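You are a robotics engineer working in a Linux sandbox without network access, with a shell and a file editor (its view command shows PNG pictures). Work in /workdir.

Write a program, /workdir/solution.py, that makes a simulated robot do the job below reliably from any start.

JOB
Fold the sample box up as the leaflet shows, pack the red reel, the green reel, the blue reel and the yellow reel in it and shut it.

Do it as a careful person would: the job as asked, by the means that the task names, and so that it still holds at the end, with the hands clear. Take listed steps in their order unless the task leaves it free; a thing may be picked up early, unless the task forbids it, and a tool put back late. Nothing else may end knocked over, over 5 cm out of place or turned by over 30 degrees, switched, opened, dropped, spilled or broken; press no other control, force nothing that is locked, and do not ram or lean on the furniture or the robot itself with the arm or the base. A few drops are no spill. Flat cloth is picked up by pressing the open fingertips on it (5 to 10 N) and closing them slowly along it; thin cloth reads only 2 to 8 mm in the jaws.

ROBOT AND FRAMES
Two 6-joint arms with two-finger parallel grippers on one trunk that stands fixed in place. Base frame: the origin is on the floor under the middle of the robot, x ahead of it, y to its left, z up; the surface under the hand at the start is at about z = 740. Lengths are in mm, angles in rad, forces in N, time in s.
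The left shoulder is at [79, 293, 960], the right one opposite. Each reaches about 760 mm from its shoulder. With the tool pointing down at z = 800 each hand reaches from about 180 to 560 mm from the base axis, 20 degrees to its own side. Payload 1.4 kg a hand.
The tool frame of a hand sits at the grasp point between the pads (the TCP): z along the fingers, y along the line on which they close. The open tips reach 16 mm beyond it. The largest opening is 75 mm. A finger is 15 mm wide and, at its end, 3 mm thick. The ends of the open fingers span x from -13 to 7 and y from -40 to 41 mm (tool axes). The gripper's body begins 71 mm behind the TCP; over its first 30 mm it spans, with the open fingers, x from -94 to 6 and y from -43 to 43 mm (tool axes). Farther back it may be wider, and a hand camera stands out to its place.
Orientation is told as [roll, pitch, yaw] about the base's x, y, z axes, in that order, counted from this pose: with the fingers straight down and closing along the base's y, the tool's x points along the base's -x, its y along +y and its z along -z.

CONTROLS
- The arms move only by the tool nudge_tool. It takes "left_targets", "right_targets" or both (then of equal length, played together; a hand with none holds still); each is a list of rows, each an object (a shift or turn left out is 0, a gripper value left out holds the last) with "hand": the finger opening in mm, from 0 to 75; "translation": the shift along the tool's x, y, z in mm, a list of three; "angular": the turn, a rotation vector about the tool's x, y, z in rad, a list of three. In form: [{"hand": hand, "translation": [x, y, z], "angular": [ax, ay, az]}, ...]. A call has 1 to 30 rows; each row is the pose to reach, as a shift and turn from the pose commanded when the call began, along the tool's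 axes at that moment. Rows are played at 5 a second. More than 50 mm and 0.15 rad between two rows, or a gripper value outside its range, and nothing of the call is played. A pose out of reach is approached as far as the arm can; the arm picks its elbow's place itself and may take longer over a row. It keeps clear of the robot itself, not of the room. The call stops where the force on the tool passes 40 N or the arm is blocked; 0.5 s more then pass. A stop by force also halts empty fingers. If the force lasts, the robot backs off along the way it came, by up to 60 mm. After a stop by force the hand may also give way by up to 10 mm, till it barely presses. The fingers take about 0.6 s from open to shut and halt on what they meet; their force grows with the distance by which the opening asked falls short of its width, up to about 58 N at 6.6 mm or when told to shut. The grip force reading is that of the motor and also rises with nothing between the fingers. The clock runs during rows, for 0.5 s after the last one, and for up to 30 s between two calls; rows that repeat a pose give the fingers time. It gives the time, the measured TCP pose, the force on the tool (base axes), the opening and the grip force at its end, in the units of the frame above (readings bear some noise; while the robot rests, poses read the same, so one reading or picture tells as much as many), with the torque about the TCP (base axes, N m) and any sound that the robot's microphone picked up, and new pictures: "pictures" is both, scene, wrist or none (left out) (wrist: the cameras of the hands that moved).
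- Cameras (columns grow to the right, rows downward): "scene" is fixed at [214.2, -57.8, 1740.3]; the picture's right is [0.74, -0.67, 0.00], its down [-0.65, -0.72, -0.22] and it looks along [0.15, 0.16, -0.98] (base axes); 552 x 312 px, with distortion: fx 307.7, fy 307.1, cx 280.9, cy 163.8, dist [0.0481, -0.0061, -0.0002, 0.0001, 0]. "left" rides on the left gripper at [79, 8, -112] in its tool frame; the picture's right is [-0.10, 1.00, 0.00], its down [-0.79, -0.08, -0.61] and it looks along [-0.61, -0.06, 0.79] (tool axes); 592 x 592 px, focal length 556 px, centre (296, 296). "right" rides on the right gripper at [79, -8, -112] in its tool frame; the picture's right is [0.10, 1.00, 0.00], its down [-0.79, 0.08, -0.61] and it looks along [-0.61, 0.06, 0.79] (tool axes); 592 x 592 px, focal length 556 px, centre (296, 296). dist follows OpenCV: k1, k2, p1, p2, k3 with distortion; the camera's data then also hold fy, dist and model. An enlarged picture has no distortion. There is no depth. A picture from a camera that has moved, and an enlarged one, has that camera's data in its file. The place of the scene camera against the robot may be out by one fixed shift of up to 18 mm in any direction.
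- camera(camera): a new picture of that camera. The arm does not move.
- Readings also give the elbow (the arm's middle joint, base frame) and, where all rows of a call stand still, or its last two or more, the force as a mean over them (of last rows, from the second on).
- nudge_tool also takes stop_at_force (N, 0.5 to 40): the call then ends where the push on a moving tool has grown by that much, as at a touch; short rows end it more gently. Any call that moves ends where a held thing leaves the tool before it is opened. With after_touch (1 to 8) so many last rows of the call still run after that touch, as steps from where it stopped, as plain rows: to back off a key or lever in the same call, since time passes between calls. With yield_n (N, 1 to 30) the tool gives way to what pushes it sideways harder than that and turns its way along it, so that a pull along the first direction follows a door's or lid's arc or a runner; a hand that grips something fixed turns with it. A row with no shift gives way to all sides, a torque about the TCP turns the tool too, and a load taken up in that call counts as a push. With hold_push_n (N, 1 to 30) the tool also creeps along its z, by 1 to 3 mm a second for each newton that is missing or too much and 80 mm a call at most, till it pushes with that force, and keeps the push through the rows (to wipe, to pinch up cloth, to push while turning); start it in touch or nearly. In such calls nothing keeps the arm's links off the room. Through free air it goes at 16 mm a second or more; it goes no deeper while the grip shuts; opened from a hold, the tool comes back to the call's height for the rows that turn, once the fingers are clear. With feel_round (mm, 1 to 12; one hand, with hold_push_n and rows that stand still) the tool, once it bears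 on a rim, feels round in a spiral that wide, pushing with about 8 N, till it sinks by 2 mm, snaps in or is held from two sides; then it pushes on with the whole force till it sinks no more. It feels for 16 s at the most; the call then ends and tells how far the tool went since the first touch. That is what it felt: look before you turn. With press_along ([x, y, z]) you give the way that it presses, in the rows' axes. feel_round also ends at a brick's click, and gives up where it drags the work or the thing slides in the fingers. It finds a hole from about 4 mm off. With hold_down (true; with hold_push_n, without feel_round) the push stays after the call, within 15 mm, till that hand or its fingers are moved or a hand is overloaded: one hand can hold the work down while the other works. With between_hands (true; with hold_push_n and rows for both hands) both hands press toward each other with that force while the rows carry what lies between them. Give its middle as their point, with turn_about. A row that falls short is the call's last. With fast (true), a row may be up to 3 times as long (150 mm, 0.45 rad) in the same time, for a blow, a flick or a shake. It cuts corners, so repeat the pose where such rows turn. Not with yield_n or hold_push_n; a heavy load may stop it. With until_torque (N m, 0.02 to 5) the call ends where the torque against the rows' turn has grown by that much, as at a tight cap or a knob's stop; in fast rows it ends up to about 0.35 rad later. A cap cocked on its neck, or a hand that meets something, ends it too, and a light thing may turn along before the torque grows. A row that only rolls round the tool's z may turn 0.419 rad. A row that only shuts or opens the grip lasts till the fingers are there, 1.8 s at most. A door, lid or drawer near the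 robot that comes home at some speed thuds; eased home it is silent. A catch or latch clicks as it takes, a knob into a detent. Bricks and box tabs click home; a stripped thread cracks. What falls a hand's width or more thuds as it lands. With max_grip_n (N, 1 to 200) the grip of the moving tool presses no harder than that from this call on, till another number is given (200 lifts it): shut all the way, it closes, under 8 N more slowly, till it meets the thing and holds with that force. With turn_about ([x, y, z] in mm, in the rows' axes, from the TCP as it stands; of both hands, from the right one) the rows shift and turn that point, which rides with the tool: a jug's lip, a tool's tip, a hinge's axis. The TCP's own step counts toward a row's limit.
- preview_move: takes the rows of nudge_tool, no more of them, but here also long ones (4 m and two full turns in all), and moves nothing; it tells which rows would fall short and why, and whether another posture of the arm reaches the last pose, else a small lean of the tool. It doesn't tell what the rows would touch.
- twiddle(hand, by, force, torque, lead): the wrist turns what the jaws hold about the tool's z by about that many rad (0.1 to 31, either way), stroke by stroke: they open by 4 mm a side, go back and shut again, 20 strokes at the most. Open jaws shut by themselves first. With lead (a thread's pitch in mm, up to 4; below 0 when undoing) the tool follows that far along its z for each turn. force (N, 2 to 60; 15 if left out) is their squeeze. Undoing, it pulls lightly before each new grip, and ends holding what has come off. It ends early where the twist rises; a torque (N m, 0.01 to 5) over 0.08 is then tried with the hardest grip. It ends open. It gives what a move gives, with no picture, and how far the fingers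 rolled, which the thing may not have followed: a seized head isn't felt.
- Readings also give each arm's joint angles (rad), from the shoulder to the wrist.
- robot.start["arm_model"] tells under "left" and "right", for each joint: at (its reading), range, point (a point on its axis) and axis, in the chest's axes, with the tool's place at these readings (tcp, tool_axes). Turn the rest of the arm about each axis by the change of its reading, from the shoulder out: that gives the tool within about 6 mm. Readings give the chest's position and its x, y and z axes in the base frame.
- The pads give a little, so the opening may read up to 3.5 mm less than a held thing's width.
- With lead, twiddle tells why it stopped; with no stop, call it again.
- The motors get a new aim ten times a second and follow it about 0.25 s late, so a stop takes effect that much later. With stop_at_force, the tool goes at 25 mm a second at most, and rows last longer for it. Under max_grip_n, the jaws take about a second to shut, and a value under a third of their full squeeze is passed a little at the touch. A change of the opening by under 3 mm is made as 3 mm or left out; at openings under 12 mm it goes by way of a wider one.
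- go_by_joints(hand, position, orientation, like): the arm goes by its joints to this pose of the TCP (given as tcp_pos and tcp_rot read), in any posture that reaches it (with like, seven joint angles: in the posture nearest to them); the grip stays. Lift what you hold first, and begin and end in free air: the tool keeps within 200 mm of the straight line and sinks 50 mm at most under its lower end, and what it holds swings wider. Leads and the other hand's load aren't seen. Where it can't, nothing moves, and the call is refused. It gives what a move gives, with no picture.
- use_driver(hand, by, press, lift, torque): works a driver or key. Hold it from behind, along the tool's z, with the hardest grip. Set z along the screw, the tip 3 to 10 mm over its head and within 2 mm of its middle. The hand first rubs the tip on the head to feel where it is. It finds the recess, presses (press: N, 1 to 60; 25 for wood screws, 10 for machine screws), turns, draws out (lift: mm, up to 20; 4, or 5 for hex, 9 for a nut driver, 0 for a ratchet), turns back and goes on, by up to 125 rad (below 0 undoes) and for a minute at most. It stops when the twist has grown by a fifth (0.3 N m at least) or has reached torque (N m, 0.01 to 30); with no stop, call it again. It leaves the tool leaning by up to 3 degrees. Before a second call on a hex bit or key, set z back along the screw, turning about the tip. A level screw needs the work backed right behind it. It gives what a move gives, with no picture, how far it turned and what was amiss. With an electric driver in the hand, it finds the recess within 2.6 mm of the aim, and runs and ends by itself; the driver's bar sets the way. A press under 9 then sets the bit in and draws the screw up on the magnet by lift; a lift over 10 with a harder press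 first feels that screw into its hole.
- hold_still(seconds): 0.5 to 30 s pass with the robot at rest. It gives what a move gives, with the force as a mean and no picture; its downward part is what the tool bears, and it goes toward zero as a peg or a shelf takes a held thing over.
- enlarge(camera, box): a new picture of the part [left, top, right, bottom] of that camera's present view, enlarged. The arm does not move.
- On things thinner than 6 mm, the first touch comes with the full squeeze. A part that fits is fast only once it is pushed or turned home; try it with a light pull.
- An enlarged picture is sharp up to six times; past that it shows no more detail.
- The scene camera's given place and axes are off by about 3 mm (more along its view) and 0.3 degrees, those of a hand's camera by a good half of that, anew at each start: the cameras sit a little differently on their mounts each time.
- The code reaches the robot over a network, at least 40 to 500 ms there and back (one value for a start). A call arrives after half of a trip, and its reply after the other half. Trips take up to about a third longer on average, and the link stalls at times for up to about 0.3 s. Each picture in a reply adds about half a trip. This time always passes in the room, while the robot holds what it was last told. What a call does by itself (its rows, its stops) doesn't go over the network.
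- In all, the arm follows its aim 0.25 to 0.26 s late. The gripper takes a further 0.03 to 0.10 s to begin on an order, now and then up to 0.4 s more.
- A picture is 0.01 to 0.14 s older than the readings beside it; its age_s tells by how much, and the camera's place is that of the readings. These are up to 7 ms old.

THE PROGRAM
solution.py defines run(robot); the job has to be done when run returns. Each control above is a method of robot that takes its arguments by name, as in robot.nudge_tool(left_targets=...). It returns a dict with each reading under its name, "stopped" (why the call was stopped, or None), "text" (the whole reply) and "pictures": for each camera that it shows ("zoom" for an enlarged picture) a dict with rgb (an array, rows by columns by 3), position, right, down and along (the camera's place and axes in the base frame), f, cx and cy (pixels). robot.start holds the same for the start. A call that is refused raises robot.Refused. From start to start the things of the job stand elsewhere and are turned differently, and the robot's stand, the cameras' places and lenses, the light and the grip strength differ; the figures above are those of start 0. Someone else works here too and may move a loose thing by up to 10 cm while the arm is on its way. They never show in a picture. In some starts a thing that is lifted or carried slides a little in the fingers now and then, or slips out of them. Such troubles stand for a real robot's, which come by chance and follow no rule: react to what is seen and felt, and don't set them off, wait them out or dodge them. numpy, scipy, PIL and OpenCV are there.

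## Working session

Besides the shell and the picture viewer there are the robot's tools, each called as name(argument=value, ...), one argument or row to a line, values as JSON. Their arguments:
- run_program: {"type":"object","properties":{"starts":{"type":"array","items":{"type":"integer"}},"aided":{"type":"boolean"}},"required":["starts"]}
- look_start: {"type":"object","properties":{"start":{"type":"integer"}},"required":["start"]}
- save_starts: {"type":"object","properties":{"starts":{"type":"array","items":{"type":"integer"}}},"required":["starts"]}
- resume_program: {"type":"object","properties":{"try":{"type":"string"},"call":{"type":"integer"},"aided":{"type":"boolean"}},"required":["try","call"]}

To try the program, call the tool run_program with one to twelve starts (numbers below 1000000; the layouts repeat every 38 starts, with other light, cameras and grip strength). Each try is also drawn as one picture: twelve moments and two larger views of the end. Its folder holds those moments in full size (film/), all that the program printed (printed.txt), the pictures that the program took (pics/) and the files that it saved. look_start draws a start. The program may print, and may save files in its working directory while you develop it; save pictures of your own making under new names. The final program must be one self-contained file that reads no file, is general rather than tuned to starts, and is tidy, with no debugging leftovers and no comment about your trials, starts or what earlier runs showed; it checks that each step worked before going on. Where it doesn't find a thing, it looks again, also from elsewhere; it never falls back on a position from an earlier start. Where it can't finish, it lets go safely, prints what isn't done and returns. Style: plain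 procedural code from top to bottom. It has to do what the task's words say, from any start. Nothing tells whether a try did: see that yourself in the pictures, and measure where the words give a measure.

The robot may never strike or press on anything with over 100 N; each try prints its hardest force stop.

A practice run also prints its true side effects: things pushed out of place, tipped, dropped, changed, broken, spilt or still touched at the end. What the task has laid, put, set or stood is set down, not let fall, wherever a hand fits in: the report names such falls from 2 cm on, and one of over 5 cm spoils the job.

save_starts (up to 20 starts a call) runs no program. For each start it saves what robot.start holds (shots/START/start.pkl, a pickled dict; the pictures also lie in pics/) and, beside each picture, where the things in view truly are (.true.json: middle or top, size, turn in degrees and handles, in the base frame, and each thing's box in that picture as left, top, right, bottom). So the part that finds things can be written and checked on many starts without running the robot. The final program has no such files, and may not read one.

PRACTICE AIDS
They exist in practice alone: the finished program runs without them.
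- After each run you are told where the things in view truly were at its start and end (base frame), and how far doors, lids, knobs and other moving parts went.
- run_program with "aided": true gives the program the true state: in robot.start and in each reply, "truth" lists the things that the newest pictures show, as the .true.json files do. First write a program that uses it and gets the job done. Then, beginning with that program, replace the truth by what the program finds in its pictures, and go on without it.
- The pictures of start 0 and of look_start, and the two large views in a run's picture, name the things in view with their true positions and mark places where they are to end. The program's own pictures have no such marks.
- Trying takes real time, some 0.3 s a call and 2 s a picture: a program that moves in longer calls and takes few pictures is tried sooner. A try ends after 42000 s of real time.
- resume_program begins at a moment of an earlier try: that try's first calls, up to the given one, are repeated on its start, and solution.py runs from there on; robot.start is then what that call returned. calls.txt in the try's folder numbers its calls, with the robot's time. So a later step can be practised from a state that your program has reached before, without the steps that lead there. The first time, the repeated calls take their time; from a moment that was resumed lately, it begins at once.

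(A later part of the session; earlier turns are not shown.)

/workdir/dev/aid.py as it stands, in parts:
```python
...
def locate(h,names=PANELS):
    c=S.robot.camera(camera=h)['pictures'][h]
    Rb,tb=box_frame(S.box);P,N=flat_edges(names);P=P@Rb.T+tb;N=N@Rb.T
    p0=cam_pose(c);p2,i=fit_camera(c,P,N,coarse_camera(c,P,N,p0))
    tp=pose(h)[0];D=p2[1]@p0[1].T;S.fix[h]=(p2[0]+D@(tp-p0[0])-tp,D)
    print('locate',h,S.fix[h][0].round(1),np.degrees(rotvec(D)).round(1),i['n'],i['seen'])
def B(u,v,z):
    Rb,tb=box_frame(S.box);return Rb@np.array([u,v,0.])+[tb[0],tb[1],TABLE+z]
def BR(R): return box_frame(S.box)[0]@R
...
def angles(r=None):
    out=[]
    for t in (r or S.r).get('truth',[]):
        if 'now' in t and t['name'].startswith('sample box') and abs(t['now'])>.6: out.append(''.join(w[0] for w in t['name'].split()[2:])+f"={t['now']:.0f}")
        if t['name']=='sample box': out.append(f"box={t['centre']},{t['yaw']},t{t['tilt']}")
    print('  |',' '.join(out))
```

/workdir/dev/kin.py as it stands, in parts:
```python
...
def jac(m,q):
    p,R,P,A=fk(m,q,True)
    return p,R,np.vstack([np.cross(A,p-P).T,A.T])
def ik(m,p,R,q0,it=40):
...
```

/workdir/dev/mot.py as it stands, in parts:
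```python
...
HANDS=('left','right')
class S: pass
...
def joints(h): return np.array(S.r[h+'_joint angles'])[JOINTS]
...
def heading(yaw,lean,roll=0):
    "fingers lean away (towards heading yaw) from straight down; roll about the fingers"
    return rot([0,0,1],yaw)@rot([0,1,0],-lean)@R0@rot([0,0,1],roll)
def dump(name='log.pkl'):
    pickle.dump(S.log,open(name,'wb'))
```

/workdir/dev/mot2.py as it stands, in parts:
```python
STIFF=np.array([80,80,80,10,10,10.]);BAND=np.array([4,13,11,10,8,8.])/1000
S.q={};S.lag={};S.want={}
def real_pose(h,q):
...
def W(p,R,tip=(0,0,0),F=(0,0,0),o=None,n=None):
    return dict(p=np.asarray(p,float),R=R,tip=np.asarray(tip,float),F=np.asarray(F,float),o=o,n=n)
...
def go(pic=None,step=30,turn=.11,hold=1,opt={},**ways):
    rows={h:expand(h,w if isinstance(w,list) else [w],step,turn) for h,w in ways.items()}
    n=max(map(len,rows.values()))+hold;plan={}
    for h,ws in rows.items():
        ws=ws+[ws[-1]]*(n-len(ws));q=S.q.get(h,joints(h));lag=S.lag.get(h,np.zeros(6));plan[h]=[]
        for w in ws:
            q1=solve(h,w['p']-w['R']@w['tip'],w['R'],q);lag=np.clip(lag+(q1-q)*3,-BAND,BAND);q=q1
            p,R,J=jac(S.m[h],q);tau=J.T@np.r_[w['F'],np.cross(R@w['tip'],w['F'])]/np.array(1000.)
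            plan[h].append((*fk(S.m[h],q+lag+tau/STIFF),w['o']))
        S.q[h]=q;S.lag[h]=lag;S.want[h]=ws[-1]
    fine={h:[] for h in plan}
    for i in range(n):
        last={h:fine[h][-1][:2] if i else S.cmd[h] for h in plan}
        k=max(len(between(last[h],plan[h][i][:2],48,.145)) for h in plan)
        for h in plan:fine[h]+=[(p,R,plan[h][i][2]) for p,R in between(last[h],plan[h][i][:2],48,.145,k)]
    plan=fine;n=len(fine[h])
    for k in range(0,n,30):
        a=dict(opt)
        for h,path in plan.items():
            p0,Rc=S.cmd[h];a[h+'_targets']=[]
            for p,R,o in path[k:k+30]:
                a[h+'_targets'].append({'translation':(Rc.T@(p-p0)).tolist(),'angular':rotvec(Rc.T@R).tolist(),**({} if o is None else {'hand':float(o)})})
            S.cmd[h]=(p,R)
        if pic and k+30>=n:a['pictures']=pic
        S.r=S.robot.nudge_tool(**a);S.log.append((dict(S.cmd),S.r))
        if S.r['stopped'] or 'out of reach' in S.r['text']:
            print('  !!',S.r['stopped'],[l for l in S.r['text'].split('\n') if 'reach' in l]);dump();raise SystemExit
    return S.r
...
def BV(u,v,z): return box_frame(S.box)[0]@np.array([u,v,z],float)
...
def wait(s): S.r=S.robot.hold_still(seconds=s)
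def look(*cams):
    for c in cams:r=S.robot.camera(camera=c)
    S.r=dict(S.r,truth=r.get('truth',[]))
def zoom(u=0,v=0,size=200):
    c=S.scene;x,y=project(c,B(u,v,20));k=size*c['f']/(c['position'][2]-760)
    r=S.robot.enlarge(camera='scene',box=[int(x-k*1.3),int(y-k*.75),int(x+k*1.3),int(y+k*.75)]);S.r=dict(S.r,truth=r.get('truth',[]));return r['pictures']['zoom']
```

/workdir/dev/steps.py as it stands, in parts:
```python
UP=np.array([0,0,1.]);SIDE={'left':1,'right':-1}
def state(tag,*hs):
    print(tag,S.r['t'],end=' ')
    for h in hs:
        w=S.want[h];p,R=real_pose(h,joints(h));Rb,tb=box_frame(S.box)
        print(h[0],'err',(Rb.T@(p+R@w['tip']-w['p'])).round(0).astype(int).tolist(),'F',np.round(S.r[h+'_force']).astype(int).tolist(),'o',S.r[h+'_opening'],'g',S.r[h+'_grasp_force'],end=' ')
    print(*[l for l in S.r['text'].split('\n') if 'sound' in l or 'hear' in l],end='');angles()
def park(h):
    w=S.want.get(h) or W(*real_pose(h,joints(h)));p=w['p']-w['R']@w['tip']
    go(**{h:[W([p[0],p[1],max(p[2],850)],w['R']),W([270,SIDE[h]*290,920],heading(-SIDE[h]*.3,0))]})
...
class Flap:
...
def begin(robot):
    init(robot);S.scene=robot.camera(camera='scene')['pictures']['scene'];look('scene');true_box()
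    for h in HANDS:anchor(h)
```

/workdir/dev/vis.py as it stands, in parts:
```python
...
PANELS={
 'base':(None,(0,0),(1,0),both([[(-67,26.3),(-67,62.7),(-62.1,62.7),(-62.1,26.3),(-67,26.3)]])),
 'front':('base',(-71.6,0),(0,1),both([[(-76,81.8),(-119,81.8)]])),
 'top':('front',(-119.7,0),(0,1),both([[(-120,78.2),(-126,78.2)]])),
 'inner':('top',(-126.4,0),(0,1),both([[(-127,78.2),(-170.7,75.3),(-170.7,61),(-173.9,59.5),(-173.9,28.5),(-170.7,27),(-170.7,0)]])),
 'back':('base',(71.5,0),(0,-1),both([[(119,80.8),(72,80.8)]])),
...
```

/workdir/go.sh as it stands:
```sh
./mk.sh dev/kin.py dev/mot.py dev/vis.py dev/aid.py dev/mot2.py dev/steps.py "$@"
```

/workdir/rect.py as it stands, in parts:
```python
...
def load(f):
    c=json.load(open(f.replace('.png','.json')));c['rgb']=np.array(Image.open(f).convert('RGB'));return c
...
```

View /workdir/start0/pics/000_scene.png

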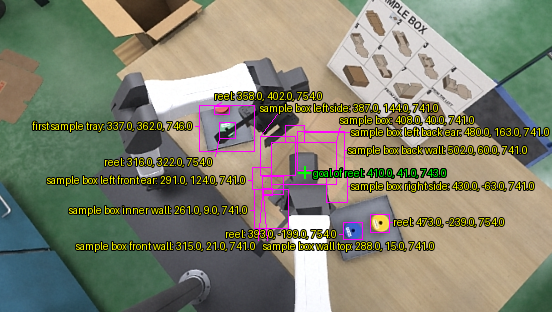

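View /workdir/runs/025_start18/pics/049_zoom.png

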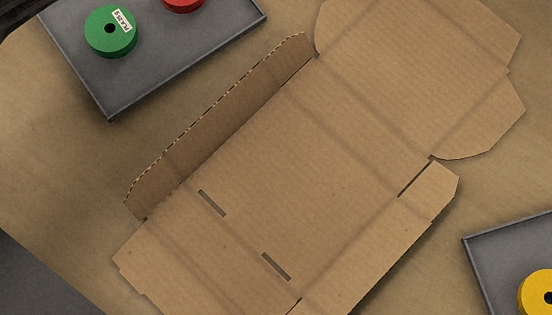

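```bash
cd /workdir; ls pics; ls runs/002_start1/pics; python3 -c "
import json
d=json.load(open('shots/18/pics/000_scene.true.json'))
for t in (d if isinstance(d,list) else d.get('things',d)): print(t)
"
```

```text
a.png
b.png
leaf.png
000_left.json
000_left.png
000_right.json
000_right.png
000_scene.json
000_scene.png
{'name': 'sample box', 'centre': [363.0, 3.0, 741.0], 'size': [163.0, 143.0, 3.0], 'yaw': -93.0, 'tilt': 0, 'foot_top_z': [740.0, 743.0], 'box': [247, 180, 330, 264]}
{'name': 'reel', 'centre': [473.0, 238.0, 754.0], 'size': [54.0, 54.0, 20.0], 'yaw': 73.0, 'tilt': 0, 'foot_top_z': [744.0, 764.0]}
{'name': 'sample box inside', 'top': [364.0, 3.0, 743.0], 'size': [136.0, 106.0], 'yaw': -93.0}
{'name': 'reel', 'centre': [388.0, 265.0, 754.0], 'size': [54.0, 54.0, 20.0], 'yaw': 73.0, 'tilt': 0, 'foot_top_z': [744.0, 764.0], 'box': [206, 145, 222, 164]}
{'name': 'reel', 'centre': [500.0, -299.0, 754.0], 'size': [54.0, 54.0, 20.0], 'yaw': 54.0, 'tilt': 0, 'foot_top_z': [744.0, 764.0], 'box': [412, 237, 438, 262]}
{'name': 'reel', 'centre': [426.0, -247.0, 754.0], 'size': [54.0, 54.0, 20.0], 'yaw': 54.0, 'tilt': 0, 'foot_top_z': [744.0, 764.0], 'box': [394, 249, 403, 271]}
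{'name': 'sample box left front ear', 'centre': [272.0, 114.0, 741.0], 'handles': [[248.0, 105.0, 741.0]], 'moves': 'turns', 'axis': [0.06, 1.0, 0.0], 'pivot': [301.0, 113.0, 741.0], 'now': -0.0, 'shut_open': [90.0, 0.0], 'box': [221, 209, 246, 237]}
{'name': 'sample box right side', 'centre': [356.0, -103.0, 741.0], 'moves': 'turns', 'axis': [-1.0, 0.06, 0.0], 'pivot': [358.0, -79.0, 741.0], 'now': -0.0, 'shut_open': [90.0, 0.0], 'box': [298, 237, 333, 277]}
{'name': 'sample box left side', 'centre': [369.0, 108.0, 741.0], 'moves': 'turns', 'axis': [1.0, -0.06, 0.0], 'pivot': [367.0, 84.0, 741.0], 'now': -0.0, 'shut_open': [90.0, 0.0], 'box': [233, 170, 283, 220]}
{'name': 'sample box right front ear', 'centre': [259.0, -97.0, 741.0], 'handles': [[237.0, -91.0, 741.0]], 'moves': 'turns', 'axis': [0.06, 1.0, 0.0], 'pivot': [288.0, -99.0, 741.0], 'now': -0.0, 'shut_open': [90.0, 0.0], 'box': [283, 264, 312, 293]}
{'name': 'sample box front wall', 'centre': [267.0, 8.0, 741.0], 'moves': 'turns', 'axis': [0.06, 1.0, 0.0], 'pivot': [291.0, 7.0, 741.0], 'now': -0.0, 'shut_open': [90.0, 0.0], 'box': [232, 221, 296, 280]}
{'name': 'sample box wall top', 'centre': [240.0, 10.0, 741.0], 'moves': 'turns', 'axis': [0.06, 1.0, 0.0], 'pivot': [243.0, 10.0, 741.0], 'now': -0.0, 'shut_open': [90.0, 0.0], 'box': [232, 237, 283, 281]}
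{'name': 'sample box inner wall', 'centre': [213.0, 12.0, 741.0], 'handles': [[197.0, 13.0, 741.0]], 'moves': 'turns', 'axis': [0.06, 1.0, 0.0], 'pivot': [236.0, 10.0, 741.0], 'now': 0.0, 'shut_open': [90.0, 0.0], 'box': [220, 238, 281, 296]}
{'name': 'sample box right back ear', 'centre': [451.0, -108.0, 741.0], 'handles': [[472.0, -105.0, 741.0]], 'moves': 'turns', 'axis': [-0.06, -1.0, 0.0], 'pivot': [424.0, -107.0, 741.0], 'now': 0.0, 'shut_open': [90.0, 0.0]}
{'name': 'sample box left back ear', 'centre': [464.0, 102.0, 741.0], 'handles': [[484.0, 91.0, 741.0]], 'moves': 'turns', 'axis': [-0.06, -1.0, 0.0], 'pivot': [437.0, 105.0, 741.0], 'now': 0.0, 'shut_open': [90.0, 0.0], 'box': [279, 164, 295, 180]}
{'name': 'sample box back wall', 'centre': [458.0, -3.0, 741.0], 'moves': 'turns', 'axis': [-0.06, -1.0, 0.0], 'pivot': [434.0, -2.0, 741.0], 'now': -0.0, 'shut_open': [90.0, 0.0], 'box': [283, 167, 330, 209]}
```

View /workdir/pics/leaf.png

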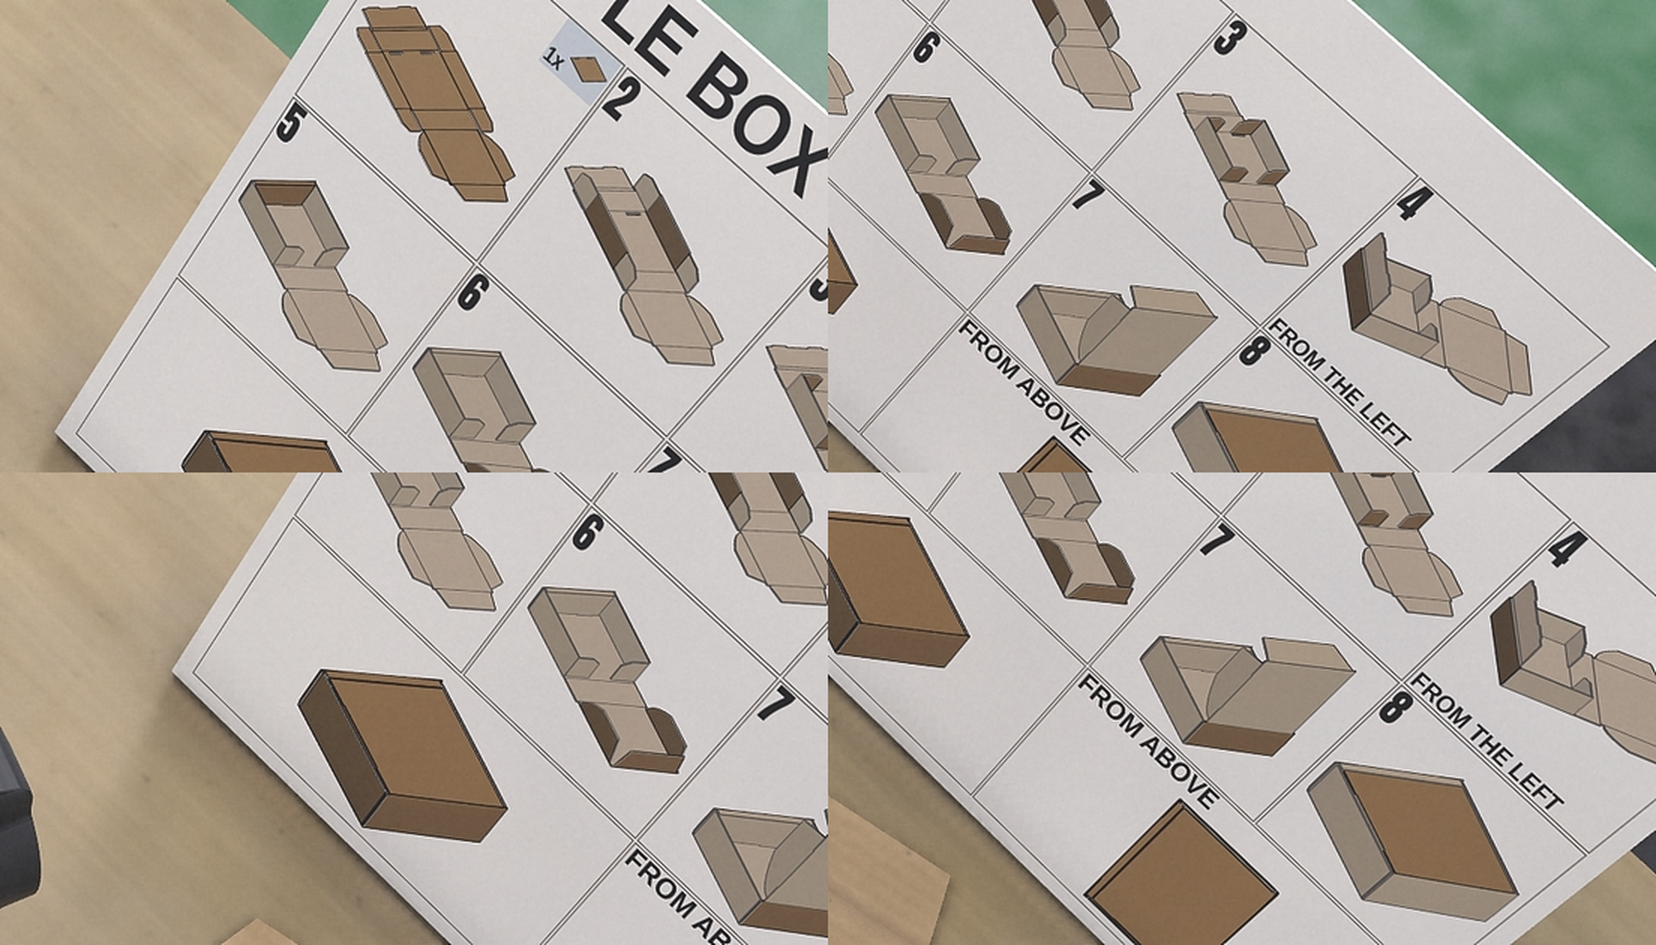

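```bash
cd /workdir; tail -8 runs/025_start18/calls.txt | cut -c1-200; cat mk.sh; python3 - <<'E'
import pickle
L=pickle.load(open('runs/025_start18/log.pkl','rb'))
print(L[-1][1]['text'][:2500])
print(L[-1][1].keys())
E
```

```text
31 61.8 s nudge_tool
32 65.2 s nudge_tool
33 67.3 s nudge_tool
34 70.0 s nudge_tool
35 71.6 s nudge_tool
36 71.7 s camera
37 74.4 s nudge_tool
38 74.5 s enlarge
#!/bin/bash
cd /workdir; cat "$@" > solution.py; python3 -c "import ast;ast.parse(open('solution.py').read())"
t: 74.4
left_tcp_pos: [268.6, 294.1, 920.3]
left_tcp_rot: [0.016, 0.047, -0.286]
left_force: [3.0, -1.8, -0.2]
left_ft_torque: [-0.03, -0.05, 0.05]
left_opening: 30.0
left_grasp_force: 0.0
left_joint angles: [0.089, -0.007, 0.0, 2.08, 1.11, 1.595, -0.197]
left_elbow: [78.0, 298.0, 1224.0]
right_tcp_pos: [262.9, -289.7, 921.6]
right_tcp_rot: [0.009, -0.009, 0.288]
right_force: [2.3, 0.9, -0.3]
right_ft_torque: [-0.06, -0.03, -0.08]
right_opening: 30.0
right_grasp_force: 0.0
right_joint angles: [0.086, -0.077, 0.0, 2.131, 1.08, 1.56, -0.202]
right_elbow: [60.2, -299.8, 1223.1]
left joints allow a turn about the tool's z of: [1.92, -2.443]
chest position: [-0.0, -0.1, 959.9]
chest axes: [[1.0, 0.0, 0.0], [0.0, 1.0, 0.0], [0.0, 0.0, 1.0]]
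dict_keys(['stopped', 'text', 't', 'left_tcp_pos', 'left_tcp_rot', 'left_force', 'left_ft_torque', 'left_opening', 'left_grasp_force', 'left_joint angles', 'left_elbow', 'right_tcp_pos', 'right_tcp_rot', 'right_force', 'right_ft_torque', 'right_opening', 'right_grasp_force', 'right_joint angles', 'right_elbow', "left joints allow a turn about the tool's z of", 'chest position', 'chest axes', 'truth', 'pictures'])
```

```bash
cd /workdir; python3 - <<'E'
s=open('dev/mot2.py').read()
s=s.replace("S.q={};S.lag={};S.want={}","S.q={};S.lag={};S.want={};S.off={h:np.zeros(6) for h in HANDS}")
s=s.replace("q+lag+tau/STIFF)","q+lag+tau/STIFF+S.off[h])")
s+='''
def learn(h,gain=.7):
    S.off[h]=S.off[h]+gain*(S.q[h]-joints(h))
def wrench(h):
    q=joints(h);qc=ik(S.m[h],*S.cmd[h],q)[0];p,R,J=jac(S.m[h],q);tau=(qc-q-S.lag[h])*STIFF
    A=(J[:3]+np.cross(J[3:].T,R@S.want[h]['tip']).T).T/1000;w=1/(BAND*STIFF+.05)
    return np.linalg.lstsq(A*w[:,None],tau*w,rcond=None)[0]
'''
open('dev/mot2.py','w').write(s)
E
cat > dev/e11.py <<'E'
def run(robot):
    begin(robot)
    Rr=BR(heading(1.3,.45));Rl=BR(heading(-1.57,.6))
    go(right=W(B(0,-60,90),Rr,(0,0,16),o=75),left=W(B(0,135,90),Rl,(0,0,16),o=0))
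    locate('right',['base','front','back','top','inner','lid'])
    go(right=[W(B(0,-35,10),Rr,(4,0,16)),W(B(0,-35,1),Rr,(4,0,16)),W(B(0,-35,1.4),Rr,(4,0,16),(0,0,-25))],step=10)
    state('hold','right')
    r=36
    def at(a,R,off=4):
        a=np.radians(a);return W(B(0,81.5-(-r*np.cos(a)-off*np.sin(a)),r*np.sin(a)-off*np.cos(a)),R,(-3,0,16))
    go(left=[at(40,Rl,25),at(50,Rl)])
    for a in range(60,181,10):
        R=BR(heading(-1.57,.6-.3*max(0,a-90)/90))
        go(left=at(a,R));learn('left');go(left=at(a,R),hold=0);learn('left')
        print(a,wrench('left').round(1),end=' ');look('scene');state('p','left')
        if a==170:zoom()
    S.off['left']*=0
    go(left=[at(a,Rl) for a in range(170,40,-10)]+[at(40,Rl,25)]);look('scene');state('rel','left');wait(10);look('scene');angles()
    dump()
E
sh go.sh dev/e11.py
```

```text
(no output)
```

resume_program(
  try="025_start18",
  call=38,
  aided=true,
)

```text
start 18: the program ran to its end; ended at 104 s after 36 calls; force stops 0; side effects: sample box is still touched; sample box left side is still touched; picture: runs/026_start18/film.png
truly, at the start (base frame, mm): sample box middle [363.0, 3.0, 741.0], turned -93.0 degrees; reel middle [473.0, 238.0, 754.0], turned 73.0 degrees; sample box inside top [364.0, 3.0, 743.0], turned -93.0 degrees; reel middle [388.0, 265.0, 754.0], turned 73.0 degrees; reel middle [500.0, -299.0, 754.0], turned 54.0 degrees; reel middle [426.0, -247.0, 754.0], turned 54.0 degrees; sample box left front ear middle [272.0, 114.0, 741.0], turned to -0.0 degrees (shut 90.0, open 0.0); sample box right side middle [356.0, -103.0, 741.0], turned to -0.0 degrees (shut 90.0, open 0.0); sample box left side middle [369.0, 108.0, 741.0], turned to -0.0 degrees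 (shut 90.0, open 0.0); sample box right front ear middle [259.0, -97.0, 741.0], turned to -0.0 degrees (shut 90.0, open 0.0); sample box front wall middle [267.0, 8.0, 741.0], turned to -0.0 degrees (shut 90.0, open 0.0); sample box wall top middle [240.0, 10.0, 741.0], turned to -0.0 degrees (shut 90.0, open 0.0); sample box inner wall middle [213.0, 12.0, 741.0], turned to 0.0 degrees (shut 90.0, open 0.0); sample box right back ear middle [451.0, -108.0, 741.0], turned to 0.0 degrees (shut 90.0, open 0.0); sample box left back ear middle [464.0, 102.0, 741.0], turned to 0.0 degrees (shut 90.0, open 0.0); sample box back wall middle [458.0, -3.0, 741.0], turned to -0.0 degrees (shut 90.0, open 0.0)
truly, at the end (base frame, mm): sample box middle [369.0, 16.0, 741.0], turned -98.0 degrees; reel middle [473.0, 238.0, 754.0], turned 73.0 degrees; sample box inside top [371.0, 16.0, 743.0], turned -98.0 degrees; reel middle [388.0, 265.0, 754.0], turned 73.0 degrees; reel middle [500.0, -299.0, 754.0], turned 54.0 degrees; reel middle [426.0, -247.0, 754.0], turned 54.0 degrees; sample box left side middle [378.0, 82.0, 760.0], turned to 129.2 degrees (shut 90.0, open 0.0); sample box right side middle [355.0, -87.0, 750.0], turned to 21.3 degrees (shut 90.0, open 0.0); sample box left front ear middle [281.0, 95.0, 760.0], turned to 0.0 degrees (shut 90.0, open 0.0); sample box front wall middle [274.0, 29.0, 742.0], turned to 0.1 degrees (shut 90.0, open 0.0); sample box left back ear middle [472.0, 69.0, 760.0], turned to 0.0 degrees (shut 90.0, open 0.0); sample box back wall middle [464.0, 3.0, 741.0], turned to 0.0 degrees (shut 90.0, open 0.0); sample box right front ear middle [258.0, -74.0, 750.0], turned to -0.0 degrees (shut 90.0, open 0.0); sample box right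 back ear middle [449.0, -100.0, 750.0], turned to 0.0 degrees (shut 90.0, open 0.0); sample box wall top middle [247.0, 32.0, 742.0], turned to -0.0 degrees (shut 90.0, open 0.0); sample box inner wall middle [220.0, 36.0, 742.0], turned to -0.0 degrees (shut 90.0, open 0.0)
truly, parts that move: sample box left front ear turns from 90 (shut) to 0 (open) degrees: -0 at the start, -0 to -0 on the way, 0 at the end; sample box right side turns from 90 (shut) to 0 (open) degrees: -0 at the start, -0 to 44.1 on the way, 21.3 at the end; sample box left side turns from 90 (shut) to 0 (open) degrees: -0 at the start, -0 to 130.8 on the way, 129.2 at the end; sample box right front ear turns from 90 (shut) to 0 (open) degrees: -0 at the start, -0 to -0 on the way, -0 at the end; sample box front wall turns from 90 (shut) to 0 (open) degrees: -0 at the start, -0 to 0.2 on the way, 0.1 at the end; sample box wall top turns from 90 (shut) to 0 (open) degrees: -0 at the start, -0 to -0 on the way, -0 at the end; sample box inner wall turns from 90 (shut) to 0 (open) degrees: 0 at the start, 0 to 0 on the way, -0 at the end; sample box right back ear turns from 90 (shut) to 0 (open) degrees: 0 at the start, 0 to 0 on the way, 0 at the end
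locate right [ 7.7 -7.4 12.5] [-2.9  1.9  1.4] 81 91
hold 84.0 r err [-5, -7, 6] F [-4, -4, 34] o 75.1 g 0.0   | box=[369.0, 16.0, 741.0],-98.0,t0 rs=21 ls=59
60 [ 0.6 -1.4 -0.6] p 87.4 l err [-2, 3, 0] F [0, 0, -1] o 0.0 g 8.8   | box=[369.0, 16.0, 741.0],-98.0,t0 ls=70 rs=21
70 [ 0.8 -1.5  0.8] p 89.4 l err [-2, 1, -1] F [-2, 2, -2] o 0.0 g 9.2   | box=[369.0, 16.0, 741.0],-98.0,t0 ls=79 rs=21
80 [ 0.8 -1.9  1. ] p 91.6 l err [-1, 0, -1] F [3, 2, -4] o 0.0 g 9.6   | box=[369.0, 16.0, 741.0],-98.0,t0 ls=86 rs=21
90 [-0.5 -1.9 -0.1] p 93.6 l err [7, -2, 3] F [-4, 3, -1] o 0.0 g 9.5   | box=[369.0, 16.0, 741.0],-98.0,t0 ls=97 rs=21
100 [ 0.  -2.6 -2.5] p 95.5 l err [0, -1, 3] F [-3, 4, 1] o 0.0 g 9.5   | box=[369.0, 16.0, 741.0],-98.0,t0 ls=104 rs=21
110 [-0.2 -2.9 -1.4] p 97.5 l err [-1, 1, -3] F [1, 4, 2] o 0.0 g 8.8   | box=[369.0, 16.0, 741.0],-98.0,t0 ls=114 rs=21
120 [-0.6 -3.1  0.8] p 99.5 l err [-2, 2, -2] F [-2, 4, 1] o 0.0 g 9.2   | box=[369.0, 16.0, 741.0],-98.0,t0 ls=121 rs=21
130 [-0.2 -2.9  1. ] p 101.4 l err [-2, 0, 0] F [-4, 6, 1] o 0.0 g 9.0   | box=[369.0, 16.0, 741.0],-98.0,t0 ls=131 rs=21
140 [  0.7  -7.  -10.2] p 103.4 l err [-2, 5, 4] F [-5, 15, 7] o 0.0 g 9.0   | box=[369.0, 16.0, 741.0],-98.0,t0 ls=129 rs=21
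  !! None ['left hand out of reach, approached as far as the arm can: row 1 (row 1: the arm would meet the other arm; short by 12.0 mm and 0.035 rad)']
```

```bash
cd /workdir; sed -i 's/B(0,-35,/B(20,-68,/g; s/heading(1.3,.45)/heading(1.3,.6)/; s/(0,0,-25)/(0,0,-12)/; s/range(60,181,10)/[60,90,120,130,140,150,160,170,180]/; s/R=BR(heading(-1.57,.6-.3\*max(0,a-90)\/90))/R=Rl/' dev/e11.py; sh go.sh dev/e11.py
```

```text
(no output)
```

resume_program(
  try="025_start18",
  call=38,
  aided=true,
)

```text
start 18: the program ran to its end; ended at 118 s after 40 calls; force stops 0; side effects: sample box is still touched; picture: runs/027_start18/film.png
truly, at the start (base frame, mm): sample box middle [363.0, 3.0, 741.0], turned -93.0 degrees; reel middle [473.0, 238.0, 754.0], turned 73.0 degrees; sample box inside top [364.0, 3.0, 743.0], turned -93.0 degrees; reel middle [388.0, 265.0, 754.0], turned 73.0 degrees; reel middle [500.0, -299.0, 754.0], turned 54.0 degrees; reel middle [426.0, -247.0, 754.0], turned 54.0 degrees; sample box left front ear middle [272.0, 114.0, 741.0], turned to -0.0 degrees (shut 90.0, open 0.0); sample box right side middle [356.0, -103.0, 741.0], turned to -0.0 degrees (shut 90.0, open 0.0); sample box left side middle [369.0, 108.0, 741.0], turned to -0.0 degrees (shut 90.0, open 0.0); sample box right front ear middle [259.0, -97.0, 741.0], turned to -0.0 degrees (shut 90.0, open 0.0); sample box front wall middle [267.0, 8.0, 741.0], turned to -0.0 degrees (shut 90.0, open 0.0); sample box wall top middle [240.0, 10.0, 741.0], turned to -0.0 degrees (shut 90.0, open 0.0); sample box inner wall middle [213.0, 12.0, 741.0], turned to 0.0 degrees (shut 90.0, open 0.0); sample box right back ear middle [451.0, -108.0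, 741.0], turned to 0.0 degrees (shut 90.0, open 0.0); sample box left back ear middle [464.0, 102.0, 741.0], turned to 0.0 degrees (shut 90.0, open 0.0); sample box back wall middle [458.0, -3.0, 741.0], turned to -0.0 degrees (shut 90.0, open 0.0)
truly, at the end (base frame, mm): sample box middle [375.0, 21.0, 741.0], turned -97.0 degrees; reel middle [473.0, 238.0, 754.0], turned 73.0 degrees; sample box inside top [377.0, 21.0, 743.0], turned -97.0 degrees; reel middle [388.0, 265.0, 754.0], turned 73.0 degrees; reel middle [500.0, -299.0, 754.0], turned 54.0 degrees; reel middle [426.0, -247.0, 754.0], turned 54.0 degrees; sample box right side middle [362.0, -82.0, 750.0], turned to 21.3 degrees (shut 90.0, open 0.0); sample box left side middle [385.0, 100.0, 766.0], turned to 94.1 degrees (shut 90.0, open 0.0); sample box left front ear middle [298.0, 131.0, 767.0], turned to -42.4 degrees (shut 90.0, open 0.0); sample box right back ear middle [456.0, -94.0, 750.0], turned to 0.0 degrees (shut 90.0, open 0.0); sample box left back ear middle [474.0, 107.0, 767.0], turned to -42.4 degrees (shut 90.0, open 0.0); sample box back wall middle [470.0, 9.0, 741.0], turned to 0.0 degrees (shut 90.0, open 0.0); first sample tray middle [430.0, 251.0, 746.0], turned 73.0 degrees; sample box right front ear middle [265.0, -70.0, 750.0], turned to -0.0 degrees (shut 90.0, open 0.0); sample box front wall middle [280.0, 33.0, 742.0], turned to 0.1 degrees (shut 90.0, open 0.0); sample box wall top middle [253.0, 36.0, 742.0], turned to -0.0 degrees (shut 90.0, open 0.0)
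truly, parts that move: sample box left front ear turns from 90 (shut) to 0 (open) degrees: -0 at the start, -78.9 to -0 on the way, -42.4 at the end; sample box right side turns from 90 (shut) to 0 (open) degrees: -0 at the start, -0 to 21.3 on the way, 21.3 at the end; sample box left side turns from 90 (shut) to 0 (open) degrees: -0 at the start, -0 to 161.9 on the way, 94.1 at the end; sample box right front ear turns from 90 (shut) to 0 (open) degrees: -0 at the start, -0 to -0 on the way, -0 at the end; sample box front wall turns from 90 (shut) to 0 (open) degrees: -0 at the start, -0 to 0.1 on the way, 0.1 at the end; sample box wall top turns from 90 (shut) to 0 (open) degrees: -0 at the start, -0 to -0 on the way, -0 at the end; sample box inner wall turns from 90 (shut) to 0 (open) degrees: 0 at the start, 0 to 0 on the way, -0 at the end; sample box right back ear turns from 90 (shut) to 0 (open) degrees: 0 at the start, 0 to 0 on the way, 0 at the end
locate right [  5.3 -14.8  11.8] [-1.9  1.2  1.3] 73 74
hold 83.6 r err [0, 5, 12] F [-7, -4, 24] o 75.1 g 0.0   | box=[374.0, 20.0, 741.0],-97.0,t0 rs=21 ls=59
60 [ 0.5 -1.6  0.1] p 87.1 l err [-2, 4, -1] F [0, 1, -1] o 0.0 g 8.8   | box=[374.0, 20.0, 741.0],-97.0,t0 ls=75 rs=21
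90 [-0.4 -2.4 -0.4] p 89.1 l err [4, 1, 1] F [4, 1, -3] o 0.0 g 8.8   | box=[374.0, 21.0, 741.0],-97.0,t0 ls=100 rs=21
120 [-1.2 -2.3  0. ] p 91.1 l err [3, -1, 0] F [-2, 4, 1] o 0.0 g 9.1   | box=[374.0, 21.0, 741.0],-97.0,t0 ls=126 rs=21
130 [-1.2 -3.  -1.2] p 93.0 l err [2, 0, 0] F [2, 3, 2] o 0.0 g 8.8   | box=[374.0, 21.0, 741.0],-97.0,t0 ls=134 rs=21
140 [-0.8 -5.2 -5.1] p 95.0 l err [2, 2, 3] F [2, 5, 4] o 0.0 g 9.0   | box=[374.0, 21.0, 741.0],-97.0,t0 ls=137 rs=21 lfe=-5 lbe=-5
150 [-0.6 -7.2 -8.6] p 97.0 l err [2, 1, 3] F [-1, 9, 9] o 0.0 g 9.3   | box=[374.0, 21.0, 741.0],-97.0,t0 ls=144 rs=21 lfe=-20 lbe=-20
160 [ -0.   -9.9 -13.6] p 98.9 l err [1, 2, 4] F [-2, 11, 15] o 0.0 g 9.4   | box=[374.0, 21.0, 741.0],-97.0,t0 ls=151 rs=21 lfe=-44 lbe=-44
170 [  0.4 -11.6 -16.9] p 100.9 l err [1, 1, 4] F [-2, 13, 22] o 0.0 g 8.5   | box=[374.0, 20.0, 741.0],-97.0,t0 ls=161 rs=21 lfe=-79 lbe=-79
180 [  1.6 -15.4 -24.6] p 103.0 l err [0, 3, 7] F [-5, 17, 31] o 0.0 g 9.6   | box=[374.0, 20.0, 741.0],-97.0,t0 ls=162 rs=21 lfe=-79 lbe=-79
rel 107.0 l err [-1, 2, -2] F [0, 0, 2] o 0.0 g 9.2   | box=[374.0, 20.0, 741.0],-97.0,t0 rs=21 ls=94 lfe=-42 lbe=-42
  | box=[375.0, 21.0, 741.0],-97.0,t0 rs=21 ls=94 lfe=-42 lbe=-42
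```

```bash
cd /workdir; cat > dev/e12.py <<'E'
def holder(h,u,v,F=20,lean=.55,names=PANELS,yaw=1.3):
    R=BR(heading(-SIDE[h]*yaw,lean))
    go(**{h:W(B(u,v,70),R,(4,0,16),o=75)})
    if names:locate(h,names)
    go(**{h:[W(B(u,v,12),R,(4,0,16)),W(B(u,v,1),R,(4,0,16)),W(B(u,v,1),R,(4,0,16),(0,0,-F))]},step=10)
    state('hold',h)
def pad(f,d,z,psi,F=(0,0),n=None,o=75):
    return W(B(*(f.c+f.n*d+UP*(z-CARD))),f.R(psi),(4,-f.s*o/2,16),BV(*(f.n*F[0]+UP*F[1])),o,n)
def run(robot):
    begin(robot);park('left')
    h='right';f=Flap(h,(0,-81.5),(0,1),46.6,0,.15);L=f.L;psi=-.1;P=4
    f.go(pad(f,-L-8,75,psi));locate(h)
    f.go(pad(f,-L-8,30,psi))
    holder('left',0,100,names=['side+','fear+','bear+','base','back','lid','wing+','front','top','inner'])
    f.go([pad(f,-L-8,8,psi),pad(f,-L-8,0,psi),pad(f,-L-8,0,psi,(0,-3))],step=8);state('down',h)
    f.go([pad(f,-L,0,psi,(1.5,-3),2),pad(f,-L,0,psi,(P+1.5,-3),3),pad(f,-L,0,psi,(P,0),2)]);state('edge',h)
    for a in (5,10,20,30,45,60):
        a=np.radians(a);f.go(pad(f,-L*np.cos(a),L*np.sin(a),psi,(P*np.cos(a)+np.sin(a),-P*np.sin(a)+np.cos(a)),2));look('scene');state('arc',h)
    f.go(pad(f,0,35,psi,(2.5,0),4));look('scene');state('up',h)
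    zoom();dump()
E
sh go.sh dev/e12.py
```

```text
(no output)
```

run_program(
  starts=[18],
  aided=true,
)

```text
start 18: the program crashed; ended at 4 s after 6 calls; force stops 0; side effects: none; picture: runs/028_start18/film.png
truly, at the start (base frame, mm): sample box middle [363.0, 3.0, 741.0], turned -93.0 degrees; reel middle [473.0, 238.0, 754.0], turned 73.0 degrees; sample box inside top [364.0, 3.0, 743.0], turned -93.0 degrees; reel middle [388.0, 265.0, 754.0], turned 73.0 degrees; reel middle [500.0, -299.0, 754.0], turned 54.0 degrees; reel middle [426.0, -247.0, 754.0], turned 54.0 degrees; sample box left front ear middle [272.0, 114.0, 741.0], turned to -0.0 degrees (shut 90.0, open 0.0); sample box right side middle [356.0, -103.0, 741.0], turned to -0.0 degrees (shut 90.0, open 0.0); sample box left side middle [369.0, 108.0, 741.0], turned to -0.0 degrees (shut 90.0, open 0.0); sample box right front ear middle [259.0, -97.0, 741.0], turned to -0.0 degrees (shut 90.0, open 0.0); sample box front wall middle [267.0, 8.0, 741.0], turned to -0.0 degrees (shut 90.0, open 0.0); sample box wall top middle [240.0, 10.0, 741.0], turned to -0.0 degrees (shut 90.0, open 0.0); sample box inner wall middle [213.0, 12.0, 741.0], turned to 0.0 degrees (shut 90.0, open 0.0); sample box right back ear middle [451.0, -108.0, 741.0], turned to 0.0 degrees (shut 90.0, open 0.0); sample box left back ear middle [464.0, 102.0, 741.0], turned to 0.0 degrees (shut 90.0, open 0.0); sample box back wall middle [458.0, -3.0, 741.0], turned to -0.0 degrees (shut 90.0, open 0.0)
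truly, at the end (base frame, mm): sample box middle [363.0, 3.0, 741.0], turned -93.0 degrees; reel middle [473.0, 238.0, 754.0], turned 73.0 degrees; sample box inside top [364.0, 3.0, 743.0], turned -93.0 degrees; reel middle [388.0, 265.0, 754.0], turned 73.0 degrees; reel middle [500.0, -299.0, 754.0], turned 54.0 degrees; reel middle [426.0, -247.0, 754.0], turned 54.0 degrees; sample box right side middle [356.0, -103.0, 741.0], turned to -0.0 degrees (shut 90.0, open 0.0); sample box right front ear middle [259.0, -97.0, 741.0], turned to -0.0 degrees (shut 90.0, open 0.0); first sample tray middle [430.0, 251.0, 746.0], turned 73.0 degrees; sample box left front ear middle [272.0, 114.0, 741.0], turned to -0.0 degrees (shut 90.0, open 0.0); sample box front wall middle [267.0, 8.0, 741.0], turned to -0.0 degrees (shut 90.0, open 0.0); sample box right back ear middle [451.0, -108.0, 741.0], turned to 0.0 degrees (shut 90.0, open 0.0); sample box wall top middle [240.0, 10.0, 741.0], turned to -0.0 degrees (shut 90.0, open 0.0); sample box inner wall middle [213.0, 12.0, 741.0], turned to 0.0 degrees (shut 90.0, open 0.0); sample box left side middle [369.0, 108.0, 741.0], turned to -0.0 degrees (shut 90.0, open 0.0); sample box back wall middle [458.0, -3.0, 741.0], turned to -0.0 degrees (shut 90.0, open 0.0)
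truly, parts that move: sample box left front ear turns from 90 (shut) to 0 (open) degrees: -0 at the start, -0 to -0 on the way, -0 at the end; sample box right side turns from 90 (shut) to 0 (open) degrees: -0 at the start, -0 to -0 on the way, -0 at the end; sample box left side turns from 90 (shut) to 0 (open) degrees: -0 at the start, -0 to -0 on the way, -0 at the end; sample box right front ear turns from 90 (shut) to 0 (open) degrees: -0 at the start, -0 to -0 on the way, -0 at the end; sample box front wall turns from 90 (shut) to 0 (open) degrees: -0 at the start, -0 to -0 on the way, -0 at the end; sample box wall top turns from 90 (shut) to 0 (open) degrees: -0 at the start, -0 to -0 on the way, -0 at the end; sample box inner wall turns from 90 (shut) to 0 (open) degrees: 0 at the start, 0 to 0 on the way, 0 at the end; sample box right back ear turns from 90 (shut) to 0 (open) degrees: 0 at the start, 0 to 0 on the way, 0 at the end
Traceback (most recent call last):
  File "solution.py", line 351, in run
    f.go(pad(f,-L-8,75,psi));locate(h)
    ~~~~^^^^^^^^^^^^^^^^^^^^
  File "solution.py", line 310, in go
    def go(s,ways,**k):return go(**{s.h:ways},**k)
                              ~~^^^^^^^^^^^^^^^^^^
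  File "solution.py", line 266, in go
    S.r=S.robot.nudge_tool(**a);S.log.append((dict(S.cmd),S.r))
        ~~~~~~~~~~~~~~~~~~^^^^^
Refused: 75.08 is not a number from 0 to 75
```

```bash
cd /workdir; sed -i "s/{'hand':float(o)}/{'hand':float(np.clip(o,0,75))}/" dev/mot2.py; sh go.sh dev/e12.py
```

```text
(no output)
```

resume_program(
  try="028_start18",
  call=2,
  aided=true,
)

```text
start 18: the program ran to its end; ended at 29 s after 28 calls; force stops 0; side effects: sample box right side is still touched; sample box left side is still touched; picture: runs/029_start18/film.png
truly, at the start (base frame, mm): sample box middle [363.0, 3.0, 741.0], turned -93.0 degrees; reel middle [473.0, 238.0, 754.0], turned 73.0 degrees; sample box inside top [364.0, 3.0, 743.0], turned -93.0 degrees; reel middle [388.0, 265.0, 754.0], turned 73.0 degrees; reel middle [500.0, -299.0, 754.0], turned 54.0 degrees; reel middle [426.0, -247.0, 754.0], turned 54.0 degrees; sample box left front ear middle [272.0, 114.0, 741.0], turned to -0.0 degrees (shut 90.0, open 0.0); sample box right side middle [356.0, -103.0, 741.0], turned to -0.0 degrees (shut 90.0, open 0.0); sample box left side middle [369.0, 108.0, 741.0], turned to -0.0 degrees (shut 90.0, open 0.0); sample box right front ear middle [259.0, -97.0, 741.0], turned to -0.0 degrees (shut 90.0, open 0.0); sample box front wall middle [267.0, 8.0, 741.0], turned to -0.0 degrees (shut 90.0, open 0.0); sample box wall top middle [240.0, 10.0, 741.0], turned to -0.0 degrees (shut 90.0, open 0.0); sample box inner wall middle [213.0, 12.0, 741.0], turned to 0.0 degrees (shut 90.0, open 0.0); sample box right back ear middle [451.0, -108.0, 741.0], turned to 0.0 degrees (shut 90.0, open 0.0); sample box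 left back ear middle [464.0, 102.0, 741.0], turned to 0.0 degrees (shut 90.0, open 0.0); sample box back wall middle [458.0, -3.0, 741.0], turned to -0.0 degrees (shut 90.0, open 0.0)
truly, at the end (base frame, mm): sample box middle [363.0, 4.0, 754.0], turned -93.0 degrees; reel middle [473.0, 238.0, 754.0], turned 73.0 degrees; sample box inside top [364.0, 4.0, 755.0], turned -93.0 degrees; reel middle [500.0, -299.0, 754.0], turned 54.0 degrees; reel middle [426.0, -247.0, 754.0], turned 54.0 degrees; sample box left side middle [369.0, 108.0, 741.0], turned to 8.5 degrees (shut 90.0, open 0.0); sample box right side middle [357.0, -101.0, 770.0], turned to 2.6 degrees (shut 90.0, open 0.0); sample box left front ear middle [272.0, 114.0, 742.0], turned to 0.0 degrees (shut 90.0, open 0.0); sample box right front ear middle [259.0, -95.0, 770.0], turned to -0.0 degrees (shut 90.0, open 0.0); sample box left back ear middle [464.0, 102.0, 742.0], turned to 0.3 degrees (shut 90.0, open 0.0); sample box right back ear middle [452.0, -106.0, 770.0], turned to 0.0 degrees (shut 90.0, open 0.0); sample box front wall middle [267.0, 9.0, 754.0], turned to 1.4 degrees (shut 90.0, open 0.0); sample box back wall middle [458.0, -2.0, 755.0], turned to 2.5 degrees (shut 90.0, open 0.0); sample box wall top middle [240.0, 11.0, 755.0], turned to -0.0 degrees (shut 90.0, open 0.0); first sample tray middle [430.0, 251.0, 746.0], turned 73.0 degrees; sample box inner wall middle [213.0, 13.0, 755.0], turned to -0.0 degrees (shut 90.0, open 0.0)
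truly, parts that move: sample box left front ear turns from 90 (shut) to 0 (open) degrees: -0 at the start, -0 to -0 on the way, 0 at the end; sample box right side turns from 90 (shut) to 0 (open) degrees: -0 at the start, -0 to 2.6 on the way, 2.6 at the end; sample box left side turns from 90 (shut) to 0 (open) degrees: -0 at the start, -0 to 8.8 on the way, 8.5 at the end; sample box right front ear turns from 90 (shut) to 0 (open) degrees: -0 at the start, -0 to -0 on the way, -0 at the end; sample box front wall turns from 90 (shut) to 0 (open) degrees: -0 at the start, -0 to 1.4 on the way, 1.4 at the end; sample box wall top turns from 90 (shut) to 0 (open) degrees: -0 at the start, -0 to -0 on the way, -0 at the end; sample box inner wall turns from 90 (shut) to 0 (open) degrees: 0 at the start, 0 to 0 on the way, -0 at the end; sample box right back ear turns from 90 (shut) to 0 (open) degrees: 0 at the start, 0 to 0 on the way, 0 at the end
locate right [ 4.6 -1.2 -1.7] [-0.4  0.8  0.9] 181 192
locate left [-0.  -3.1  5. ] [-1.2 -3.  -0.7] 120 122
hold 14.4 l err [-3, 3, 1] F [-3, 2, 25] o 74.8 g 0.1   | box=[363.0, 3.0, 742.0],-93.0,t0
down 16.2 r err [-2, -2, -1] F [-1, -1, 6] o 74.8 g 0.0   | box=[363.0, 3.0, 742.0],-93.0,t0
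edge 18.4 r err [-1, 3, 0] F [-3, -5, 1] o 75.1 g 0.6   | box=[363.0, 3.0, 742.0],-93.0,t0
arc 19.6 r err [-1, 4, -2] F [-1, -4, -4] o 75.1 g 0.1   | box=[363.0, 3.0, 742.0],-93.0,t0
arc 21.0 r err [0, 3, -1] F [0, -4, -3] o 75.1 g 0.3   | box=[363.0, 3.0, 744.0],-93.0,t2 ls=2
arc 22.4 r err [-1, 1, -3] F [0, -4, -3] o 75.1 g 0.1   | box=[363.0, 3.0, 746.0],-93.0,t3 ls=3 bw=1
arc 23.9 r err [-2, -2, -5] F [0, -5, -2] o 75.1 g 0.4   | box=[363.0, 3.0, 748.0],-93.0,t5 ls=5 rs=1 fw=1 bw=2
arc 25.3 r err [-1, -8, -6] F [0, -5, -2] o 75.1 g 0.1   | box=[363.0, 3.0, 751.0],-93.0,t7 ls=7 rs=2 fw=1 bw=2
arc 26.7 r err [-1, -16, -6] F [-1, -7, -2] o 75.1 g 0.1   | box=[363.0, 4.0, 754.0],-93.0,t9 ls=9 rs=2 fw=1 bw=3
up 28.5 r err [-2, -38, -1] F [-2, -13, 0] o 75.1 g 0.3   | box=[363.0, 4.0, 754.0],-93.0,t8 ls=8 rs=3 fw=1 bw=2
```

```bash
cd /workdir; sed -i "s/holder('left',0,100,/holder('left',0,45,/" dev/e12.py; sh go.sh dev/e12.py
```

```text
(no output)
```

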